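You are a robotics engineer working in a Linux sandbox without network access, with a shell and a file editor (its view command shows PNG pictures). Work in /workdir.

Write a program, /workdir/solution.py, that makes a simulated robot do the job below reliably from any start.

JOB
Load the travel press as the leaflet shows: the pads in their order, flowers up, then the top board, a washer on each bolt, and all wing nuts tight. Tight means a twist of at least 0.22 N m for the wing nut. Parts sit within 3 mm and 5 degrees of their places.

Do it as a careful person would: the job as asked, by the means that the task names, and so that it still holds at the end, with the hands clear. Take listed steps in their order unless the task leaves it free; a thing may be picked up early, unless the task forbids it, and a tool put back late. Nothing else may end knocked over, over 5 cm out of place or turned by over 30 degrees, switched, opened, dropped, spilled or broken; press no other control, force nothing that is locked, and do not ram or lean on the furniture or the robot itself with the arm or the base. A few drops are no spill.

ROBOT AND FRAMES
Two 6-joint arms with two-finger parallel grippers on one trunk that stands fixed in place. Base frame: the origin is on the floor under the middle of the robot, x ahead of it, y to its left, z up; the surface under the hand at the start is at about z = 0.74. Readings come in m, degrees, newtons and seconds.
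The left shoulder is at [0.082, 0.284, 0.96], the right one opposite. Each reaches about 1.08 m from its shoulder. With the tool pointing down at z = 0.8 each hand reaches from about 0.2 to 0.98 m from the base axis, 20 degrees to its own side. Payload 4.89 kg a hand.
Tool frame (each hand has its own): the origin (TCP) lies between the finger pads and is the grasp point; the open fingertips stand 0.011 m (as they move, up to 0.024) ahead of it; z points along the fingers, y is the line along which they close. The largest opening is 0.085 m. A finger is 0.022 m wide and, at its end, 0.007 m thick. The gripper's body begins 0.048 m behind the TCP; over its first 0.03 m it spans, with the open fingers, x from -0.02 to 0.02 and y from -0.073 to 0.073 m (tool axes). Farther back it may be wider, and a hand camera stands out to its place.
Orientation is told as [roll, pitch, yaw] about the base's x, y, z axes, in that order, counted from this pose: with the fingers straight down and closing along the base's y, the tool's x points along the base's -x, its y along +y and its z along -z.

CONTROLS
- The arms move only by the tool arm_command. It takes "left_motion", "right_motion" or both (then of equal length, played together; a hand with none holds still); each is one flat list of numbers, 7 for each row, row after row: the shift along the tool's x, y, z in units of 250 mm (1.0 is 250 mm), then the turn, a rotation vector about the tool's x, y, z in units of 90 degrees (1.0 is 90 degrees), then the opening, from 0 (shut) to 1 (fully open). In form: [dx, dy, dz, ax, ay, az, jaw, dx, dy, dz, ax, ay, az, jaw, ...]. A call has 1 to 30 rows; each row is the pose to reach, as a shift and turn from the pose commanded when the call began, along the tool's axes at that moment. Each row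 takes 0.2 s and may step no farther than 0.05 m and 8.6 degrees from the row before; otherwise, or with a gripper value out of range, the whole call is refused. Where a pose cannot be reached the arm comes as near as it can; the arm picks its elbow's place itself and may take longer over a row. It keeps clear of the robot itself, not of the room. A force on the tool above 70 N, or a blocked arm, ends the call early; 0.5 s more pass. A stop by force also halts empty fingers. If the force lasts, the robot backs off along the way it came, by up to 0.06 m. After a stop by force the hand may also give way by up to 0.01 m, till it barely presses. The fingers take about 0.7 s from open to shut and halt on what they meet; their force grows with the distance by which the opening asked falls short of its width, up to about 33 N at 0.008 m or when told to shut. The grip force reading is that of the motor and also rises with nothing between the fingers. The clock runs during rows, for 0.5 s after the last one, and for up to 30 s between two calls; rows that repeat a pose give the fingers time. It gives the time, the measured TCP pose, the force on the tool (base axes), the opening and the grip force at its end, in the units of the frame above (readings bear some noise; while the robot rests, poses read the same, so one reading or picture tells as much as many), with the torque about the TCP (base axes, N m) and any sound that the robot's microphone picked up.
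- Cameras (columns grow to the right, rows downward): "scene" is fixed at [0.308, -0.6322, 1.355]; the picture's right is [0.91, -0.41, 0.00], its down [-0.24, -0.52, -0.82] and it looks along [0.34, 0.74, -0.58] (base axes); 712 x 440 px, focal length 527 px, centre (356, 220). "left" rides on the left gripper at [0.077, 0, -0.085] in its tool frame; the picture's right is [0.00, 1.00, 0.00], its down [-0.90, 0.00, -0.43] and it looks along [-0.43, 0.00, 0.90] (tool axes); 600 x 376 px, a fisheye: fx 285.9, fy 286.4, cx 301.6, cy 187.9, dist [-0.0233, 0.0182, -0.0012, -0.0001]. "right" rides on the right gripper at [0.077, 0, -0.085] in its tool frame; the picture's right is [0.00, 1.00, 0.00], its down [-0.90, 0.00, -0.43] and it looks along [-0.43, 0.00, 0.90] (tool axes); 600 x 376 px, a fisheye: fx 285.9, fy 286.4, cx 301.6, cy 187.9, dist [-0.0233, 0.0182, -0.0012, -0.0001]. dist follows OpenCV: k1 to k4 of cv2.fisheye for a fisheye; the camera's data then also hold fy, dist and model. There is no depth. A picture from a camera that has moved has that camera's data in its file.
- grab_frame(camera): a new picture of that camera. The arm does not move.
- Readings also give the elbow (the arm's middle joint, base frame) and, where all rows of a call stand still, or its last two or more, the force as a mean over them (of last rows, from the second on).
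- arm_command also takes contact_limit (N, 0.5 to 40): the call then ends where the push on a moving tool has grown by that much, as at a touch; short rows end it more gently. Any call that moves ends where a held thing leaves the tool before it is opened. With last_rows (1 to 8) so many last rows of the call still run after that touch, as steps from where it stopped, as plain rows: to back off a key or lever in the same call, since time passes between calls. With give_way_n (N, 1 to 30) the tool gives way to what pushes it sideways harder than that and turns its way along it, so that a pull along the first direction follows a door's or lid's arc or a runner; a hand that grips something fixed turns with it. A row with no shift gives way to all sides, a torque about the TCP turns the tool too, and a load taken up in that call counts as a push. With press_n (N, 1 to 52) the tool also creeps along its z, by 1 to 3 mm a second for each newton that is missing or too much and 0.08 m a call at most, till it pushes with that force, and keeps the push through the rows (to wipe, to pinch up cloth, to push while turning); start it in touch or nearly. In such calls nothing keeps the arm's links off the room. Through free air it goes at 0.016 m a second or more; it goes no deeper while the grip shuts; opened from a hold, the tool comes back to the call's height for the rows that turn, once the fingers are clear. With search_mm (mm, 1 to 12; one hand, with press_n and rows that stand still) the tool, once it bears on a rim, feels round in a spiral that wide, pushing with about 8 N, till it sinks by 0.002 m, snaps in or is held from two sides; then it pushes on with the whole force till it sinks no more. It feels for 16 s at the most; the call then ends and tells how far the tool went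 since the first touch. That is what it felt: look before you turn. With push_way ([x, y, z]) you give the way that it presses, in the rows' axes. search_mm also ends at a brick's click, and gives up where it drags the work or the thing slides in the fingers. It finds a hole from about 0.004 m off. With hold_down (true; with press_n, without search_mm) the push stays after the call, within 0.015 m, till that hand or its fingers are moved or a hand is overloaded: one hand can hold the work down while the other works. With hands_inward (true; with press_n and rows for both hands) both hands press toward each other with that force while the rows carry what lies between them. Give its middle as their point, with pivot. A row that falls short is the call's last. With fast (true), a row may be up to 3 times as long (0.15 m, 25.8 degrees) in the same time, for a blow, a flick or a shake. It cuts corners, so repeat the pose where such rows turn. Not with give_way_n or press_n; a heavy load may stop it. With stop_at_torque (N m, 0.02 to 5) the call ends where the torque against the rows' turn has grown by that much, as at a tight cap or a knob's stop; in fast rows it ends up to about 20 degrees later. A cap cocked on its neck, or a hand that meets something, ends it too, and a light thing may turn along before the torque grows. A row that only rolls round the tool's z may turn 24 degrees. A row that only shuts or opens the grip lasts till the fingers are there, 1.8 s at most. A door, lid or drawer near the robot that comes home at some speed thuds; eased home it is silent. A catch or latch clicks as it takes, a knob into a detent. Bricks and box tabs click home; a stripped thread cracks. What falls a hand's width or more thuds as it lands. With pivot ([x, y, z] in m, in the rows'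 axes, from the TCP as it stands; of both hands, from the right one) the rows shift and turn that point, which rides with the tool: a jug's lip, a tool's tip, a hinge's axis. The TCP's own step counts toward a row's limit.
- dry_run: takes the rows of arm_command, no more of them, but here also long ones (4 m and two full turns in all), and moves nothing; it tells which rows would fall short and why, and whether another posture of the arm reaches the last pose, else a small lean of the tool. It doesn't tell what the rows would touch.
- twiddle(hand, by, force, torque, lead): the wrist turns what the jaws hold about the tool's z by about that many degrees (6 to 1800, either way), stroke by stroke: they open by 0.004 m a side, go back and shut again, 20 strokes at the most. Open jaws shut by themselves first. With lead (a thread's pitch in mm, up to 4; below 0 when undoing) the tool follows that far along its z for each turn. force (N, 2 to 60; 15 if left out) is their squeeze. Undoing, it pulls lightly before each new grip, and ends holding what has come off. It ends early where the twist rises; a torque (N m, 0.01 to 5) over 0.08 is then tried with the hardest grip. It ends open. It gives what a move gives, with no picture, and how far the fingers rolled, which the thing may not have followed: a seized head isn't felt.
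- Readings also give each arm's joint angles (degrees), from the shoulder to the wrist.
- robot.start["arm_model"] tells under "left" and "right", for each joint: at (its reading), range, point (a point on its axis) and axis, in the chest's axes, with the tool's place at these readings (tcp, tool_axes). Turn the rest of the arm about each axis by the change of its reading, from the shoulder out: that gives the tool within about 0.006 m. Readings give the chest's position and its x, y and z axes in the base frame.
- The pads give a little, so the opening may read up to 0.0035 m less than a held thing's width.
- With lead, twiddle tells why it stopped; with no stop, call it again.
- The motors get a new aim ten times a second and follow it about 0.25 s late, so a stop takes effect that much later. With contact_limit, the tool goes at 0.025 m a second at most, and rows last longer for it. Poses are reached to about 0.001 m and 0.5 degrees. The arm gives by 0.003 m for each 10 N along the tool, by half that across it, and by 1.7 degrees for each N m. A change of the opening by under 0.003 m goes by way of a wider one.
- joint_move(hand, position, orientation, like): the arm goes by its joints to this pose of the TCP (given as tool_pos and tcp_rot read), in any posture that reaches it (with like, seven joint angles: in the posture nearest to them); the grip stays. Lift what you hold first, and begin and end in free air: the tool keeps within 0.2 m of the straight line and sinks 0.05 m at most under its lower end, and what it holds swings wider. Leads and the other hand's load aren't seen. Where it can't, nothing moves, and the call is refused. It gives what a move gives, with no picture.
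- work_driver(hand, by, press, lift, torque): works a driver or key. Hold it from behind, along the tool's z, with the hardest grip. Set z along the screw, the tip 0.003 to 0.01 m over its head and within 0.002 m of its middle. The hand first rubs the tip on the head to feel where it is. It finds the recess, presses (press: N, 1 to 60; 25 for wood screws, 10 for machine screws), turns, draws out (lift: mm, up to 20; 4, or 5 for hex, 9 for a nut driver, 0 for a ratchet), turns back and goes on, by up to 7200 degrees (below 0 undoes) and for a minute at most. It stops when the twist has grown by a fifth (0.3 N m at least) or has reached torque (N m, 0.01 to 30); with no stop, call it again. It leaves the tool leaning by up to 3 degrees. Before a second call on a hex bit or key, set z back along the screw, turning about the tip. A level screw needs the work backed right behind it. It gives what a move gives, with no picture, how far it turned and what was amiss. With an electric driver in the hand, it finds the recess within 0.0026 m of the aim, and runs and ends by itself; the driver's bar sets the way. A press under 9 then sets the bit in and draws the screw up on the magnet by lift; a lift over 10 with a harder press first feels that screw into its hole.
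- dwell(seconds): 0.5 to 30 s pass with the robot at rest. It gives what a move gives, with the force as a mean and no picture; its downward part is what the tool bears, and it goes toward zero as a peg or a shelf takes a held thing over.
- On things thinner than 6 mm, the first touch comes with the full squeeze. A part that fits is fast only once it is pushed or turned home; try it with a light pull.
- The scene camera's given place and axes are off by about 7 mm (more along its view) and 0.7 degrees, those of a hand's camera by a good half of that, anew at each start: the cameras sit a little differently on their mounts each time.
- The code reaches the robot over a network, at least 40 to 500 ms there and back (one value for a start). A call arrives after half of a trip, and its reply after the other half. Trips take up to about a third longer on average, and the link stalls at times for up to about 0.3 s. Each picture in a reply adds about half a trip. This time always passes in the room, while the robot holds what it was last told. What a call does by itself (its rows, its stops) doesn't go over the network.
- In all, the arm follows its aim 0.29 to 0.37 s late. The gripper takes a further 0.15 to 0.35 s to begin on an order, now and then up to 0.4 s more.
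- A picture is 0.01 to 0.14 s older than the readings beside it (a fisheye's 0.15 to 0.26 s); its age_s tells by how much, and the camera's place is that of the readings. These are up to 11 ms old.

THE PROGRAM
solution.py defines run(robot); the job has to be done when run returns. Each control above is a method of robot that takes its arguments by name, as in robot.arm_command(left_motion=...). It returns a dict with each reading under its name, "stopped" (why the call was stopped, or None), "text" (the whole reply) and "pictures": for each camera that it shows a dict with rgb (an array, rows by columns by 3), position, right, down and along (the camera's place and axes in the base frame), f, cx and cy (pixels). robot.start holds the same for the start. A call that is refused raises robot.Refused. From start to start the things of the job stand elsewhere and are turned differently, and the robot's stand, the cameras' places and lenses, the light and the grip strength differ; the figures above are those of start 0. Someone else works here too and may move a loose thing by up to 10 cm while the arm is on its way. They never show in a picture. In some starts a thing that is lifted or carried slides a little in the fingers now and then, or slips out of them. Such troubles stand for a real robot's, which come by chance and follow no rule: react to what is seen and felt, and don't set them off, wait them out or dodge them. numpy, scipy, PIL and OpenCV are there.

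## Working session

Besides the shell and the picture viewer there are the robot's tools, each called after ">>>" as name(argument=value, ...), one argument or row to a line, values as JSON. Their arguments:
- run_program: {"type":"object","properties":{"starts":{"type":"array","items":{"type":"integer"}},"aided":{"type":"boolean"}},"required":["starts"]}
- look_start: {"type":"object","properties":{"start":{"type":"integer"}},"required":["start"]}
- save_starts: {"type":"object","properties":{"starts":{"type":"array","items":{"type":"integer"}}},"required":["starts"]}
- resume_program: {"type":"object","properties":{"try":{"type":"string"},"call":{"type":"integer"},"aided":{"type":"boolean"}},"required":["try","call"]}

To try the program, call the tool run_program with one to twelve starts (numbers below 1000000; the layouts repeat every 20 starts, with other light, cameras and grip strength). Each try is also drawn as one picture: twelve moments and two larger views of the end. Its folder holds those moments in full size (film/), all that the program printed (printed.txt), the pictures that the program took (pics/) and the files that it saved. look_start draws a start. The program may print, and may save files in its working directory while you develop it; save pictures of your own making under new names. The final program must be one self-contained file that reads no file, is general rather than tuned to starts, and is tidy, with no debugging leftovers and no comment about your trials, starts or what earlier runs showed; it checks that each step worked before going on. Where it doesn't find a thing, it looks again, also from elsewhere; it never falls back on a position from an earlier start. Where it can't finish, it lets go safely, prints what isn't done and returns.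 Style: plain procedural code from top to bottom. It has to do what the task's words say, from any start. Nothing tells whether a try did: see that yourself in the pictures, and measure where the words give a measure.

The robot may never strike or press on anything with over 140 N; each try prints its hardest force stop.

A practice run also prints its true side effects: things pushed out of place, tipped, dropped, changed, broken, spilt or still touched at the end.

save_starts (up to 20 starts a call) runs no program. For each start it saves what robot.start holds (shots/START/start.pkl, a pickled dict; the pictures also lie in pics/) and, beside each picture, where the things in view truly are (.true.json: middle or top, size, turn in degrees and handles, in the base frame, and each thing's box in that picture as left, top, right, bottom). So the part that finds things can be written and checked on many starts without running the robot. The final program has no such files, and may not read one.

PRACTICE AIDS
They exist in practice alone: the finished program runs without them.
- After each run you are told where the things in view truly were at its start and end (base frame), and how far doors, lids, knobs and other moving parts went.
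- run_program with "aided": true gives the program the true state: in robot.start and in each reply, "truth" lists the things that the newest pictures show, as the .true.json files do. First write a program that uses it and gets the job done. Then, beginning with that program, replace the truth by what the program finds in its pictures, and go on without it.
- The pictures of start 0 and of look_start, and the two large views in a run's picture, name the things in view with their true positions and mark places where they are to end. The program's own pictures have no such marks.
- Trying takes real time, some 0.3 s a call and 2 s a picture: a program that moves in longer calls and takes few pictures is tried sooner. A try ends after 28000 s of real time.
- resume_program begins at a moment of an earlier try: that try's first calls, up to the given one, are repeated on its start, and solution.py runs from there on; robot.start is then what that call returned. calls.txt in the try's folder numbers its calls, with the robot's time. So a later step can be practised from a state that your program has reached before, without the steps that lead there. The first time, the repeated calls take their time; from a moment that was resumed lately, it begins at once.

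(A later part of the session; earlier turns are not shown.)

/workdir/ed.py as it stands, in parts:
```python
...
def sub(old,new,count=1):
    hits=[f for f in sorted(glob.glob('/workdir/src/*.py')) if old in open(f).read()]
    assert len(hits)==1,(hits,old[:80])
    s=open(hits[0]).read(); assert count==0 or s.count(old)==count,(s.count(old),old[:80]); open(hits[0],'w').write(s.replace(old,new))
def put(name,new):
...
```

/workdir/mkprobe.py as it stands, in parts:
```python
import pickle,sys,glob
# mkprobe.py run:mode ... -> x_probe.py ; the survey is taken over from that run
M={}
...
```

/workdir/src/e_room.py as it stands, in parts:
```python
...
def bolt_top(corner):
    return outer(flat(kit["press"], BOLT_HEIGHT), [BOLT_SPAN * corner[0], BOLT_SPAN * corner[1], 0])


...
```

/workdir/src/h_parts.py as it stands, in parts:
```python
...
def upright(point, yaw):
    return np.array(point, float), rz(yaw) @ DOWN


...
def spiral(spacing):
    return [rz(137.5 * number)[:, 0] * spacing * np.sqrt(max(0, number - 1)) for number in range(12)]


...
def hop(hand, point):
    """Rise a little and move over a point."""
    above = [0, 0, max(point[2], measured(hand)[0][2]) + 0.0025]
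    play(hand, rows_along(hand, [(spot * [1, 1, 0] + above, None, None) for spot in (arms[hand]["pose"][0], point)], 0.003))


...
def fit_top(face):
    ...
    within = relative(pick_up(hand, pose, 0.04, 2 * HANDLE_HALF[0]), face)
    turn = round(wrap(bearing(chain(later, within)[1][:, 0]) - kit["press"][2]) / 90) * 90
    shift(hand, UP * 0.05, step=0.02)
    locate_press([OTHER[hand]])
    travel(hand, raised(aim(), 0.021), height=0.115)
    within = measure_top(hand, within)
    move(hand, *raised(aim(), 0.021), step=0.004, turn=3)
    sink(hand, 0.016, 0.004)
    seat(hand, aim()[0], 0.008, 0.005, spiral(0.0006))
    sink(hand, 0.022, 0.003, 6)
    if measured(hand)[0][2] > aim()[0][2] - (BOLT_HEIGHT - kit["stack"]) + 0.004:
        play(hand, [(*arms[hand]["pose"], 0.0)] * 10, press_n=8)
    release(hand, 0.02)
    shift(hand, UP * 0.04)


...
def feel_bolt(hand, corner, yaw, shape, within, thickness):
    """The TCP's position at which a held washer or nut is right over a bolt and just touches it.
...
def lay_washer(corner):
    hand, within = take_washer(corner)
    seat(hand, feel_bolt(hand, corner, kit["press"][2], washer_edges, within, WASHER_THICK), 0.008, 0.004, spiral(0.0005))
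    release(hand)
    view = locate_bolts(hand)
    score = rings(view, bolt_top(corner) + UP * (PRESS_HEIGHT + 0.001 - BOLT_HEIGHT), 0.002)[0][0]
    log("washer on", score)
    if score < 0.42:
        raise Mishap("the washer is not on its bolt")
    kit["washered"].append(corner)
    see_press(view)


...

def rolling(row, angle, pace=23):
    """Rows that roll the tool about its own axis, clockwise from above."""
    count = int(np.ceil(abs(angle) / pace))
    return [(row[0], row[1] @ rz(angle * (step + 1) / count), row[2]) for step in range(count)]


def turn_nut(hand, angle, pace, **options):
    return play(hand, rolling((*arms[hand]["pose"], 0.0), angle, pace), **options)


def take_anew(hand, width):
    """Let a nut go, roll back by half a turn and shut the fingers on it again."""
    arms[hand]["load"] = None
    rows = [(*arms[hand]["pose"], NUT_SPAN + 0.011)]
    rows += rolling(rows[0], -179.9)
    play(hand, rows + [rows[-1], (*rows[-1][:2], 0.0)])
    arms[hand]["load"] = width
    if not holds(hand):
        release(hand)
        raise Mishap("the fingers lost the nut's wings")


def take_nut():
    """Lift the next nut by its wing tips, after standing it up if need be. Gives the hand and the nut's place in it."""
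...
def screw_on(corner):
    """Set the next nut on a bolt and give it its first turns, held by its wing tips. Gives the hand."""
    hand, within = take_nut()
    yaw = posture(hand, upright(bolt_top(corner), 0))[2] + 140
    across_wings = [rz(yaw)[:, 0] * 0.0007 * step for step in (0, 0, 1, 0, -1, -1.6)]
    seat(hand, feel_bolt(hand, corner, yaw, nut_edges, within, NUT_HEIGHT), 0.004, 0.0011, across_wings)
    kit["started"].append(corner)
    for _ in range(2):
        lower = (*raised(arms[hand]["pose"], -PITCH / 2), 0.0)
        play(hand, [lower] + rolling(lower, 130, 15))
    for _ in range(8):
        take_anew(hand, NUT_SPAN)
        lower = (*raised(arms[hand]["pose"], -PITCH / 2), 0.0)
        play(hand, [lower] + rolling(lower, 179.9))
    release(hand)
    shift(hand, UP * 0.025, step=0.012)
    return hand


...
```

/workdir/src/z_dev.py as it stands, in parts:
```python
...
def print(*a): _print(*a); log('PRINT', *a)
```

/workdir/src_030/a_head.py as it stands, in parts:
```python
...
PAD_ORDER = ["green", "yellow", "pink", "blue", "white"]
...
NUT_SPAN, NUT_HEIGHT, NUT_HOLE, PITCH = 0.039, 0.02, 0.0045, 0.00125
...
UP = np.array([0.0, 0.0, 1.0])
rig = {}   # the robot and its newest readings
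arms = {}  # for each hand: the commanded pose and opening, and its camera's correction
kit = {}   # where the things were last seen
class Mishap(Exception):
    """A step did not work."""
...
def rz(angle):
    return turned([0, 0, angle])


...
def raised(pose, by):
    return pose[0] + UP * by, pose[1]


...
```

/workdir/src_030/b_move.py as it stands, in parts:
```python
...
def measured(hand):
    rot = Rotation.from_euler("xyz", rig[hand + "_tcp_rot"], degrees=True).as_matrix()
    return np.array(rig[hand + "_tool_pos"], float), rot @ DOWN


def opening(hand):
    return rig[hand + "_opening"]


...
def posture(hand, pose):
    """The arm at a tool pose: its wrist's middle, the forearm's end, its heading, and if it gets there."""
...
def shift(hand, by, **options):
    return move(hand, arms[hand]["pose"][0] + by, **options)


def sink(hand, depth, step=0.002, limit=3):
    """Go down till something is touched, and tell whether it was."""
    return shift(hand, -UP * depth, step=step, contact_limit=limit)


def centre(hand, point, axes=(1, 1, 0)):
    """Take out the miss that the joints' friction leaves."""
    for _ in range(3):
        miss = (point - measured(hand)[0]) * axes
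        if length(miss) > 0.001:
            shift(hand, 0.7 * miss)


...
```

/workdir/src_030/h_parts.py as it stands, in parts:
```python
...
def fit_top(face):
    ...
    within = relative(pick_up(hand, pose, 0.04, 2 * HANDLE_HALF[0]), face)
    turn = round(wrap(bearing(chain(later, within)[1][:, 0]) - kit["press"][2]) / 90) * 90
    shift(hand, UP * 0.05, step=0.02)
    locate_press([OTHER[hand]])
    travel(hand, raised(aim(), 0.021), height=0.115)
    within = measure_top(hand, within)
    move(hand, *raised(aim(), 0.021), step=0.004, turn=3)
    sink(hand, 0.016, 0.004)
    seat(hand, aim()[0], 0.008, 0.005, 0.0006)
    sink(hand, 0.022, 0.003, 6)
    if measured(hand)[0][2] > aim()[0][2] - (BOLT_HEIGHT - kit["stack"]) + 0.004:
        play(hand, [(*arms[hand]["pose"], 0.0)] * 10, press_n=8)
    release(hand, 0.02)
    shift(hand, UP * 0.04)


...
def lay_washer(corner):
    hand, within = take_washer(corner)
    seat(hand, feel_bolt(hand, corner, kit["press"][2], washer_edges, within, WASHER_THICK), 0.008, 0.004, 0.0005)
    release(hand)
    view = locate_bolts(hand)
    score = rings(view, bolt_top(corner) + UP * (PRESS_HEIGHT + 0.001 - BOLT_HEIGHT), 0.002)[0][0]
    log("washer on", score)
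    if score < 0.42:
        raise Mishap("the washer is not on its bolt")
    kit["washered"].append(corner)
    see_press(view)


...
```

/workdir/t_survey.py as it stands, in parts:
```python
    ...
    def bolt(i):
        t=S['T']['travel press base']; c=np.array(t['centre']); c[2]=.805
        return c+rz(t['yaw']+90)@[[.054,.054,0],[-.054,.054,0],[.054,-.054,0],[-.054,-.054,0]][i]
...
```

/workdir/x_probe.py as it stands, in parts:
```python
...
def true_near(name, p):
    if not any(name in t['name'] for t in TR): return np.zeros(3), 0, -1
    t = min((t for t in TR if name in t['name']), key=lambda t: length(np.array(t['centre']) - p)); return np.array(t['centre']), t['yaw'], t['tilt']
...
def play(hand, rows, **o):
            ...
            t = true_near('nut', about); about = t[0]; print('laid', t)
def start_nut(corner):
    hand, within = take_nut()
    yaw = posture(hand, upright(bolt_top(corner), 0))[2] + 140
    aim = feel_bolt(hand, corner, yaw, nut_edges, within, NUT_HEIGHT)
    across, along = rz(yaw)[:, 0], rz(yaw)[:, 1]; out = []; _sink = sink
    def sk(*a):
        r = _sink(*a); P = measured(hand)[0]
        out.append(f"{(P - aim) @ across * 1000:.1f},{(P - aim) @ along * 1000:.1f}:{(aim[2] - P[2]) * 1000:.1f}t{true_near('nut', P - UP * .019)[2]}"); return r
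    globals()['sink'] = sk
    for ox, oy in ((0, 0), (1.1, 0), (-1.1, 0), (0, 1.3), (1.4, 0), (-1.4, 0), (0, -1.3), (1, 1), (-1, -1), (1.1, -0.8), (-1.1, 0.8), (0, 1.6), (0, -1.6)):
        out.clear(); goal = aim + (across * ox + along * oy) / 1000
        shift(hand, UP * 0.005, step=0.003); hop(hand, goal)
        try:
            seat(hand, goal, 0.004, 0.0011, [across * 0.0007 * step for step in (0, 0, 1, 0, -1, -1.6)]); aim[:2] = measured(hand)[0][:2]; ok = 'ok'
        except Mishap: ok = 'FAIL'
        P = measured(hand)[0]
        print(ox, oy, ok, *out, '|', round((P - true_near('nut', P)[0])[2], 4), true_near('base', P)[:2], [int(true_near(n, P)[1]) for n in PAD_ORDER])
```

```bash
cd /workdir && python - <<'E'
s=open('x_probe.py').read()
s=s[:s.rindex('def start_nut')]+'''
def start_nut(corner):
    hand, within = take_nut()
    yaw = posture(hand, upright(bolt_top(corner), 0))[2] + 140
    aim = feel_bolt(hand, corner, yaw, nut_edges, within, NUT_HEIGHT)
    across, along = rz(yaw)[:, 0], rz(yaw)[:, 1]
    def state():
        P = measured(hand)[0]; t = true_near('nut', P - UP * .019)
        return f"{(P - aim) @ across * 1000:.1f},{(P - aim) @ along * 1000:.1f}:{(aim[2] - P[2]) * 1000:.1f}t{t[2]}z{round(t[0][2] * 1000) - 800}"
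    for ox, oy, v in ((0, 0, 'P'), (-1.1, 0, 'P'), (1.3, 0, 'P'), (-1.1, 0, 'L'), (1.3, 0, 'L'), (0, 1.3, 'P'), (0, -1.3, 'P'), (-1.6, 0, 'P'), (1.8, 0, 'P'), (1, 1, 'P'), (-1, -1, 'P'), (0, 2.2, 'P'), (2.5, 0, 'P')):
        goal = aim + (across * ox + along * oy) / 1000
        hop(hand, goal); centre(hand, goal)
        sink(hand, arms[hand]['pose'][0][2] - aim[2] + 0.004, 0.0012); out = [state()]; z0 = measured(hand)[0][2]
        for _ in range(2):
            if v == 'P': turn_nut(hand, 130, 12, press_n=3)
            else:
                lower = (*raised(arms[hand]["pose"], -PITCH / 2), 0.0); play(hand, [lower] + rolling(lower, 130, 15))
            out.append(state() + f"f{rig[hand + '_force'][2]}")
        P = measured(hand)[0]
        print(ox, oy, v, *out, 'gain', round((z0 - P[2]) * 1000, 1), true_near('base', P)[1], [int(true_near(n, P)[1]) for n in PAD_ORDER])
        turn_nut(hand, -275, 15, press_n=2); turn_nut(hand, 15, 15); P = measured(hand)[0]
        if true_near('nut', P - UP * .019)[0][2] < 0.8145: aim[:2] = P[:2]
        shift(hand, UP * 0.003, step=0.002)
'''
open('x_probe.py','w').write(s)
E
python mk.py extra=x_probe.py resume=030_start110:12 last=12
```

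```text
030_start110 12 call 394
2076 lines
unused: ['__doc__', 'p_drop', 'p_lie', 'p_ndrop', 'p_nut', 'p_stand', 'p_washer', 'p_wdrop']
```

>>> resume_program(
  try="030_start110",
  call=394,
  aided=true,
)

```text
start 110: the program ran to its end; ended at 1454 s after 429 calls; force stops 0; side effects: none; picture: runs/036_start110/film.png
truly, at the start (base frame, m): green blotting pad middle [0.727, 0.25, 0.775], turned -87.0 degrees; yellow blotting pad middle [0.57, 0.405, 0.775], turned -94.0 degrees; pink blotting pad middle [0.727, 0.405, 0.775], turned -88.0 degrees; blue blotting pad middle [0.57, 0.25, 0.775], turned -92.0 degrees; white blotting pad middle [0.727, -0.265, 0.775], turned -86.0 degrees; travel press top middle [0.72, -0.105, 0.765], turned -90.0 degrees; washer middle [0.598, -0.07, 0.758], turned -90.0 degrees; washer middle [0.598, -0.136, 0.758], turned -90.0 degrees; washer middle [0.598, -0.202, 0.758], turned -90.0 degrees; washer middle [0.598, -0.268, 0.758], turned -90.0 degrees; wing nut middle [0.519, 0.137, 0.759], turned 58.0 degrees; wing nut middle [0.468, -0.071, 0.75], turned -31.0 degrees; wing nut middle [0.613, -0.339, 0.759], turned 27.0 degrees; wing nut middle [0.564, -0.151, 0.759], turned 92.0 degrees; travel press work board middle [0.652, 0.07, 0.756], turned -90.0 degrees; travel press base middle [0.652, 0.07, 0.777], turned -90.0 degrees
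truly, at the end (base frame, m): green blotting pad middle [0.679, 0.048, 0.766], turned -81.0 degrees; yellow blotting pad middle [0.678, 0.047, 0.77], turned -80.0 degrees; pink blotting pad middle [0.678, 0.047, 0.774], turned -80.0 degrees; blue blotting pad middle [0.678, 0.046, 0.778], turned -80.0 degrees; travel press top middle [0.679, 0.046, 0.799], turned -80.0 degrees; washer middle [0.635, -0.016, 0.794], turned -74.0 degrees; washer middle [0.618, 0.091, 0.794], turned -71.0 degrees; washer middle [0.724, 0.109, 0.794], turned -76.0 degrees; washer middle [0.742, 0.003, 0.794], turned -74.0 degrees; wing nut middle [0.521, 0.142, 0.759], turned 58.0 degrees; wing nut middle [0.469, -0.07, 0.75], turned -31.0 degrees; wing nut middle [0.723, 0.11, 0.813], turned -1.0 degrees; wing nut middle [0.565, -0.149, 0.759], turned 94.0 degrees
0 0 P -0.2,0.4:1.7t0z13 -0.0,0.5:2.1t0z13f2.4 0.0,0.2:2.6t0z13f2.9 gain 0.9 -90.0 [-90, -90, -90, 0, 0]
-1.1 0 P -1.3,0.1:0.6t3z14 -1.1,0.3:1.6t0z13f0.1 -1.2,0.0:2.0t0z13f1.8 gain 1.4 -91.0 [-91, -91, -91, 0, 0]
1.3 0 P 1.4,-0.7:0.2t5z15 1.6,-0.5:1.3t0z13f2.6 1.7,-0.4:1.8t0z13f3.1 gain 1.6 -91.0 [-90, -90, -90, 0, 0]
-1.1 0 L -0.9,-0.2:1.4t0z13 -0.4,0.2:1.8t0z13f2.6 -0.7,0.1:2.2t0z13f1.8 gain 0.8 -91.0 [-91, -91, -91, 0, 0]
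1.3 0 L 0.8,-0.2:-0.2t5z15 1.0,0.1:-0.2t5z15f0.4 1.1,1.5:-0.1t5z15f2.8 gain 0.1 -91.0 [-90, -90, -90, 0, 0]
0 1.3 P 0.0,1.2:-0.8t5z15 -0.1,0.9:1.0t0z13f3.7 -0.3,0.7:1.5t0z13f2.3 gain 2.3 -91.0 [-91, -92, -92, 0, 0]
0 -1.3 P -0.1,-0.1:1.0t0z13 -0.1,-0.2:1.4t0z13f2.5 -0.2,-0.5:1.9t0z13f2.4 gain 0.9 -91.0 [-91, -92, -91, 0, 0]
-1.6 0 P -1.3,-0.4:0.3t3z14 -0.7,-0.4:1.5t0z13f3.0 -0.9,-0.7:1.9t0z13f2.2 gain 1.6 -92.0 [-92, -92, -92, 0, 0]
1.8 0 P 1.1,0.9:-0.8t5z15 0.2,0.3:-0.2t4z15f2.5 0.1,1.1:-0.5t4z14f3.3 gain 0.3 -92.0 [-91, -92, -92, 0, 0]
1 1 P 0.6,1.4:-1.0t6z15 -0.7,0.8:-0.9t5z15f3.8 -0.2,2.1:-0.8t5z15f2.2 gain 0.2 -92.0 [-92, -92, -92, 0, 0]
-1 -1 P -1.3,-0.5:-1.9t5z15 -1.2,-1.0:-0.3t4z14f2.8 -0.6,-0.3:0.5t0z13f1.6 gain 2.4 -92.0 [-92, -93, -93, 0, 0]
start_nut (1, 1) - the part slipped out of the fingers
start_nut (1, 1) - it met something over the press
start_nut (1, 1) - it met something over the press
start_nut (1, 1) - it met something over the press
start_nut (1, 1) - it met something over the press
start_nut (1, 1) - it met something over the press
Not done (it met something over the press): nut 1, nut 2, nut 3, nut 4, tightening
```

```bash
cd /workdir && grep -n "PRINT" runs/036_start110/log.txt | sed -n 11,13p | cut -c1-80; awk '/PRINT -1 -1 P/{p=1} p' runs/036_start110/log.txt | sed 's/green[^ ]* //;s/yello[^ ]* //;s/pink[^ ]* //;s/washe[^ ]* //g' | sed -n 2,14p | cut -c1-330; awk '/PRINT -1 -1 P/{p=1} p' runs/036_start110/log.txt | grep "base\[" | sed 's/ | .*\(base[^ ]*\).*/ \1/' | cut -c1-200 | tail -12
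```

```text
109:PRINT -1 -1 P -1.3,-0.5:-1.9t5z15 -1.2,-1.0:-0.3t4z14f2.8 -0.6,-0.3:0.5t0z13
111:PRINT start_nut (1, 1) - the part slipped out of the fingers
151:PRINT start_nut (1, 1) - it met something over the press
497 876.2 start_nut/turn_nut r [708.6,122.7,831.0] [0.0,0.1,2.3] [-0.1,-0.9,-1.1] T 0.0 o 14.6 42.4 >> stopped in row 8 (right hand): the held thing left the tool; the commanded pose is now the measured one | top[706,46,799]-45,0 wing[705,122,813]22,0 base[705,46,777]-45,0
PRINT start_nut (1, 1) - the part slipped out of the fingers
498 877.7 let_go r [708.4,123.9,884.4] [0.3,0.0,1.3] [-0.4,-1.1,-3.4] T 0.07 o 4.3 38.4  | top[680,59,820]-72,24 wing[706,125,855]1,24 base[690,63,800]-72,24
499 882.7 withdraw/travel/steer r [447.1,-514.9,999.9] [-0.3,-0.1,-1.0] [-0.2,-0.3,0.1] T -0.01 o 85.2 0.1  | top[679,46,799]-80,0 wing[723,110,813]-1,0
501 887.1 start_nut/take_nut/locate_part/search_metal/locate_bolts/locate_press/look_near/look/travel/steer l [706.3,68.1,866.9] [0.4,13.9,-0.1] [-0.4,0.2,-0.1] T -0.02 o 84.8 0.0  | base[680,47,777]-80,0
503 PIC s005_left_locate_press.pkl 
   = see_press True [0.68, 0.0466, 9.6446] 0.5s
505 891.5 start_nut/take_nut/locate_part/search_metal/locate_bolts/locate_press/look_near/look/travel/steer l [734.1,45.3,946.8] [0.4,13.9,-0.1] [0.2,-0.3,0.4] T 0.02 o 84.8 0.1  
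507 PIC s006_left_locate_press.pkl 
   = see_press True [0.6802, 0.0467, 9.8234] 0.5s
509 896.9 start_nut/take_nut/locate_part/search_metal/overview/look_near/look/travel/steer l [765.1,348.5,956.6] [0.1,15.0,-0.1] [0.4,-0.1,-0.4] T 0.03 o 84.8 0.1  
511 PIC s007_left_search_metal.pkl 
513 901.3 start_nut/take_nut/locate_part/search_metal/overview/look_near/look/travel/steer l [604.6,369.0,957.5] [0.1,15.0,-0.1] [-0.3,0.6,-0.1] T -0.02 o 84.8 0.1  
497 876.2 start_nut/turn_nut r [708.6,122.7,831.0] [0.0,0.1,2.3] [-0.1,-0.9,-1.1] T 0.0 o 14.6 42.4 >> stopped in row 8 (right hand): the held thing left the tool; the commanded pose is now the measur
498 877.7 let_go r [708.4,123.9,884.4] [0.3,0.0,1.3] [-0.4,-1.1,-3.4] T 0.07 o 4.3 38.4  base[690,63,800]-72,24
501 887.1 start_nut/take_nut/locate_part/search_metal/locate_bolts/locate_press/look_near/look/travel/steer l [706.3,68.1,866.9] [0.4,13.9,-0.1] [-0.4,0.2,-0.1] T -0.02 o 84.8 0.0  base[680,47,777]-80
```

```bash
cd /workdir && cat > e52.py <<'E'
from ed import *
put('spiral','')
put('seat','''
def seat(hand, aim, depth, enough, spacing, pecks=12, twist=0):
    """Lower the held part over a bolt, feeling round for it; at the aim the part would just touch the bolt.

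    A nut is also twisted under a light push, which rights it and draws it down once the thread takes.
    """
    centre(hand, aim)
    trim = (arms[hand]["pose"][0] - aim) * [1, 1, 0]
    for number in range(pecks):
        goal = aim + rz(137.5 * number)[:, 0] * spacing * np.sqrt(max(0, number - 1))
        if number:
            hop(hand, goal + trim)
        sink(hand, arms[hand]["pose"][0][2] - aim[2] + depth, 0.0012)
        trim += 0.4 * (goal - measured(hand)[0]) * [1, 1, 0]
        turn_hand(hand, twist, 12, press_n=3)
        if measured(hand)[0][2] < aim[2] - enough:
            arms[hand]["way back"] = []
            return
        if twist:
            shift(hand, UP * 0.003, step=0.002)
            turn_hand(hand, -twist, 15)
    raise Mishap("it does not go over the bolt")
''')
sub("0.005, spiral(0.0006))","0.005, 0.0006)")
sub("0.004, spiral(0.0005))","0.004, 0.0005)")
sub('''    across_wings = [rz(yaw)[:, 0] * 0.0007 * step for step in (0, 0, 1, 0, -1, -1.6)]
    seat(hand, feel_bolt(hand, corner, yaw, nut_edges, within, NUT_HEIGHT), 0.004, 0.0011, across_wings)
    kit["started"].append(corner)
    for _ in range(2):
        lower = (*raised(arms[hand]["pose"], -PITCH / 2), 0.0)
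        play(hand, [lower] + rolling(lower, 130, 15))
''','''    seat(hand, feel_bolt(hand, corner, yaw, nut_edges, within, NUT_HEIGHT), 0.004, 0.0013, 0.0008, pecks=2, twist=260)
    kit["started"].append(corner)
''')
put('rolling',''); put('turn_nut','')
sub('''def centre(hand, point''','''def rolling(row, angle, pace=23):
    """Rows that roll the tool about its own axis, clockwise from above."""
    count = int(np.ceil(abs(angle) / pace))
    return [(row[0], row[1] @ rz(angle * (step + 1) / count), row[2]) for step in range(count)]


def turn_hand(hand, angle, pace, **options):
    return play(hand, rolling((*arms[hand]["pose"], 0.0), angle, pace), **options)


def centre(hand, point''')
sub("turn_nut(","turn_hand(",0)
sub('''            arms[hand]["load"] = None
            raise Mishap("the part slipped out of the fingers")''','''            arms[hand]["load"] = opening(hand) if opening(hand) > 0.001 else None
            raise Mishap("the part slipped")''')
E
python e52.py && python mk.py && grep -n "log(" src/[a-y]*.py && sed -n '/^def screw_on/,/^def brace_press/p' src/h_parts.py
```

```text
1901 lines
unused: ['__doc__']
src/d_find.py:182:    log("fallen", name, brief(about), share)
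src/g_pads.py:78:    log("hold share", best[1])
src/g_pads.py:169:    log("pad off", *[(brief((place - kit["press"]) * [1000, 1000, 1]), round(share, 2)) for place, share in found])
src/h_parts.py:92:    log("top in hand", brief(relative(chain(tool, within), best[0])), best[1])
src/h_parts.py:154:    log("in hand", round(score, 2), slid, round(tool[0][2] - aim[2], 4), round(tilt_of(pose[1])), within)
src/h_parts.py:206:    log("aside", hand, brief(pose), brief(later))
src/h_parts.py:281:    log("washer on", score)
src/h_parts.py:374:        log("nut on", score, pose[0] - about)
src/h_parts.py:454:            log("turned", corner, angle)
def screw_on(corner):
    """Set the next nut on a bolt and give it its first turns, held by its wing tips. Gives the hand."""
    hand, within = take_nut()
    yaw = posture(hand, upright(bolt_top(corner), 0))[2] + 140
    seat(hand, feel_bolt(hand, corner, yaw, nut_edges, within, NUT_HEIGHT), 0.004, 0.0013, 0.0008, pecks=2, twist=260)
    kit["started"].append(corner)
    for _ in range(8):
        take_anew(hand, NUT_SPAN)
        lower = (*raised(arms[hand]["pose"], -PITCH / 2), 0.0)
        play(hand, [lower] + rolling(lower, 179.9))
    release(hand)
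    shift(hand, UP * 0.025, step=0.012)
    return hand


def see_nut_on_bolt(hand, corner):
    about = bolt_top(corner) + UP * 0.002
    for facing in (40, 0, 80):
        view = look_near([hand], about, BOLT_HEIGHT + 0.16, facing=-SIDE[hand] * facing)
        score, pose = match_shape([view], nut_edges, [rz(yaw) for yaw in range(0, 180, 3)], about, 0.02, 0.0005)[0]
        log("nut on", score, pose[0] - about)
        if score > 0.36:
            return fit_shape([view], nut_edges, pose, [0.002, 0.002, 1e-6, 1, 1, 4])[0]
    kit["started"] = [other for other in kit["started"] if other != corner]
    raise Mishap("the nut is not on its bolt")


def start_nut(corner):
    hand = hands_for(bolt_top(corner))[0] if corner in kit["started"] else screw_on(corner)
    see_nut_on_bolt(hand, corner)
    locate_bolts(hand)


def brace_press(hand):
```

```bash
cd /workdir && cp -r src src_037 && python mk.py
```

```text
1901 lines
unused: ['__doc__']
```

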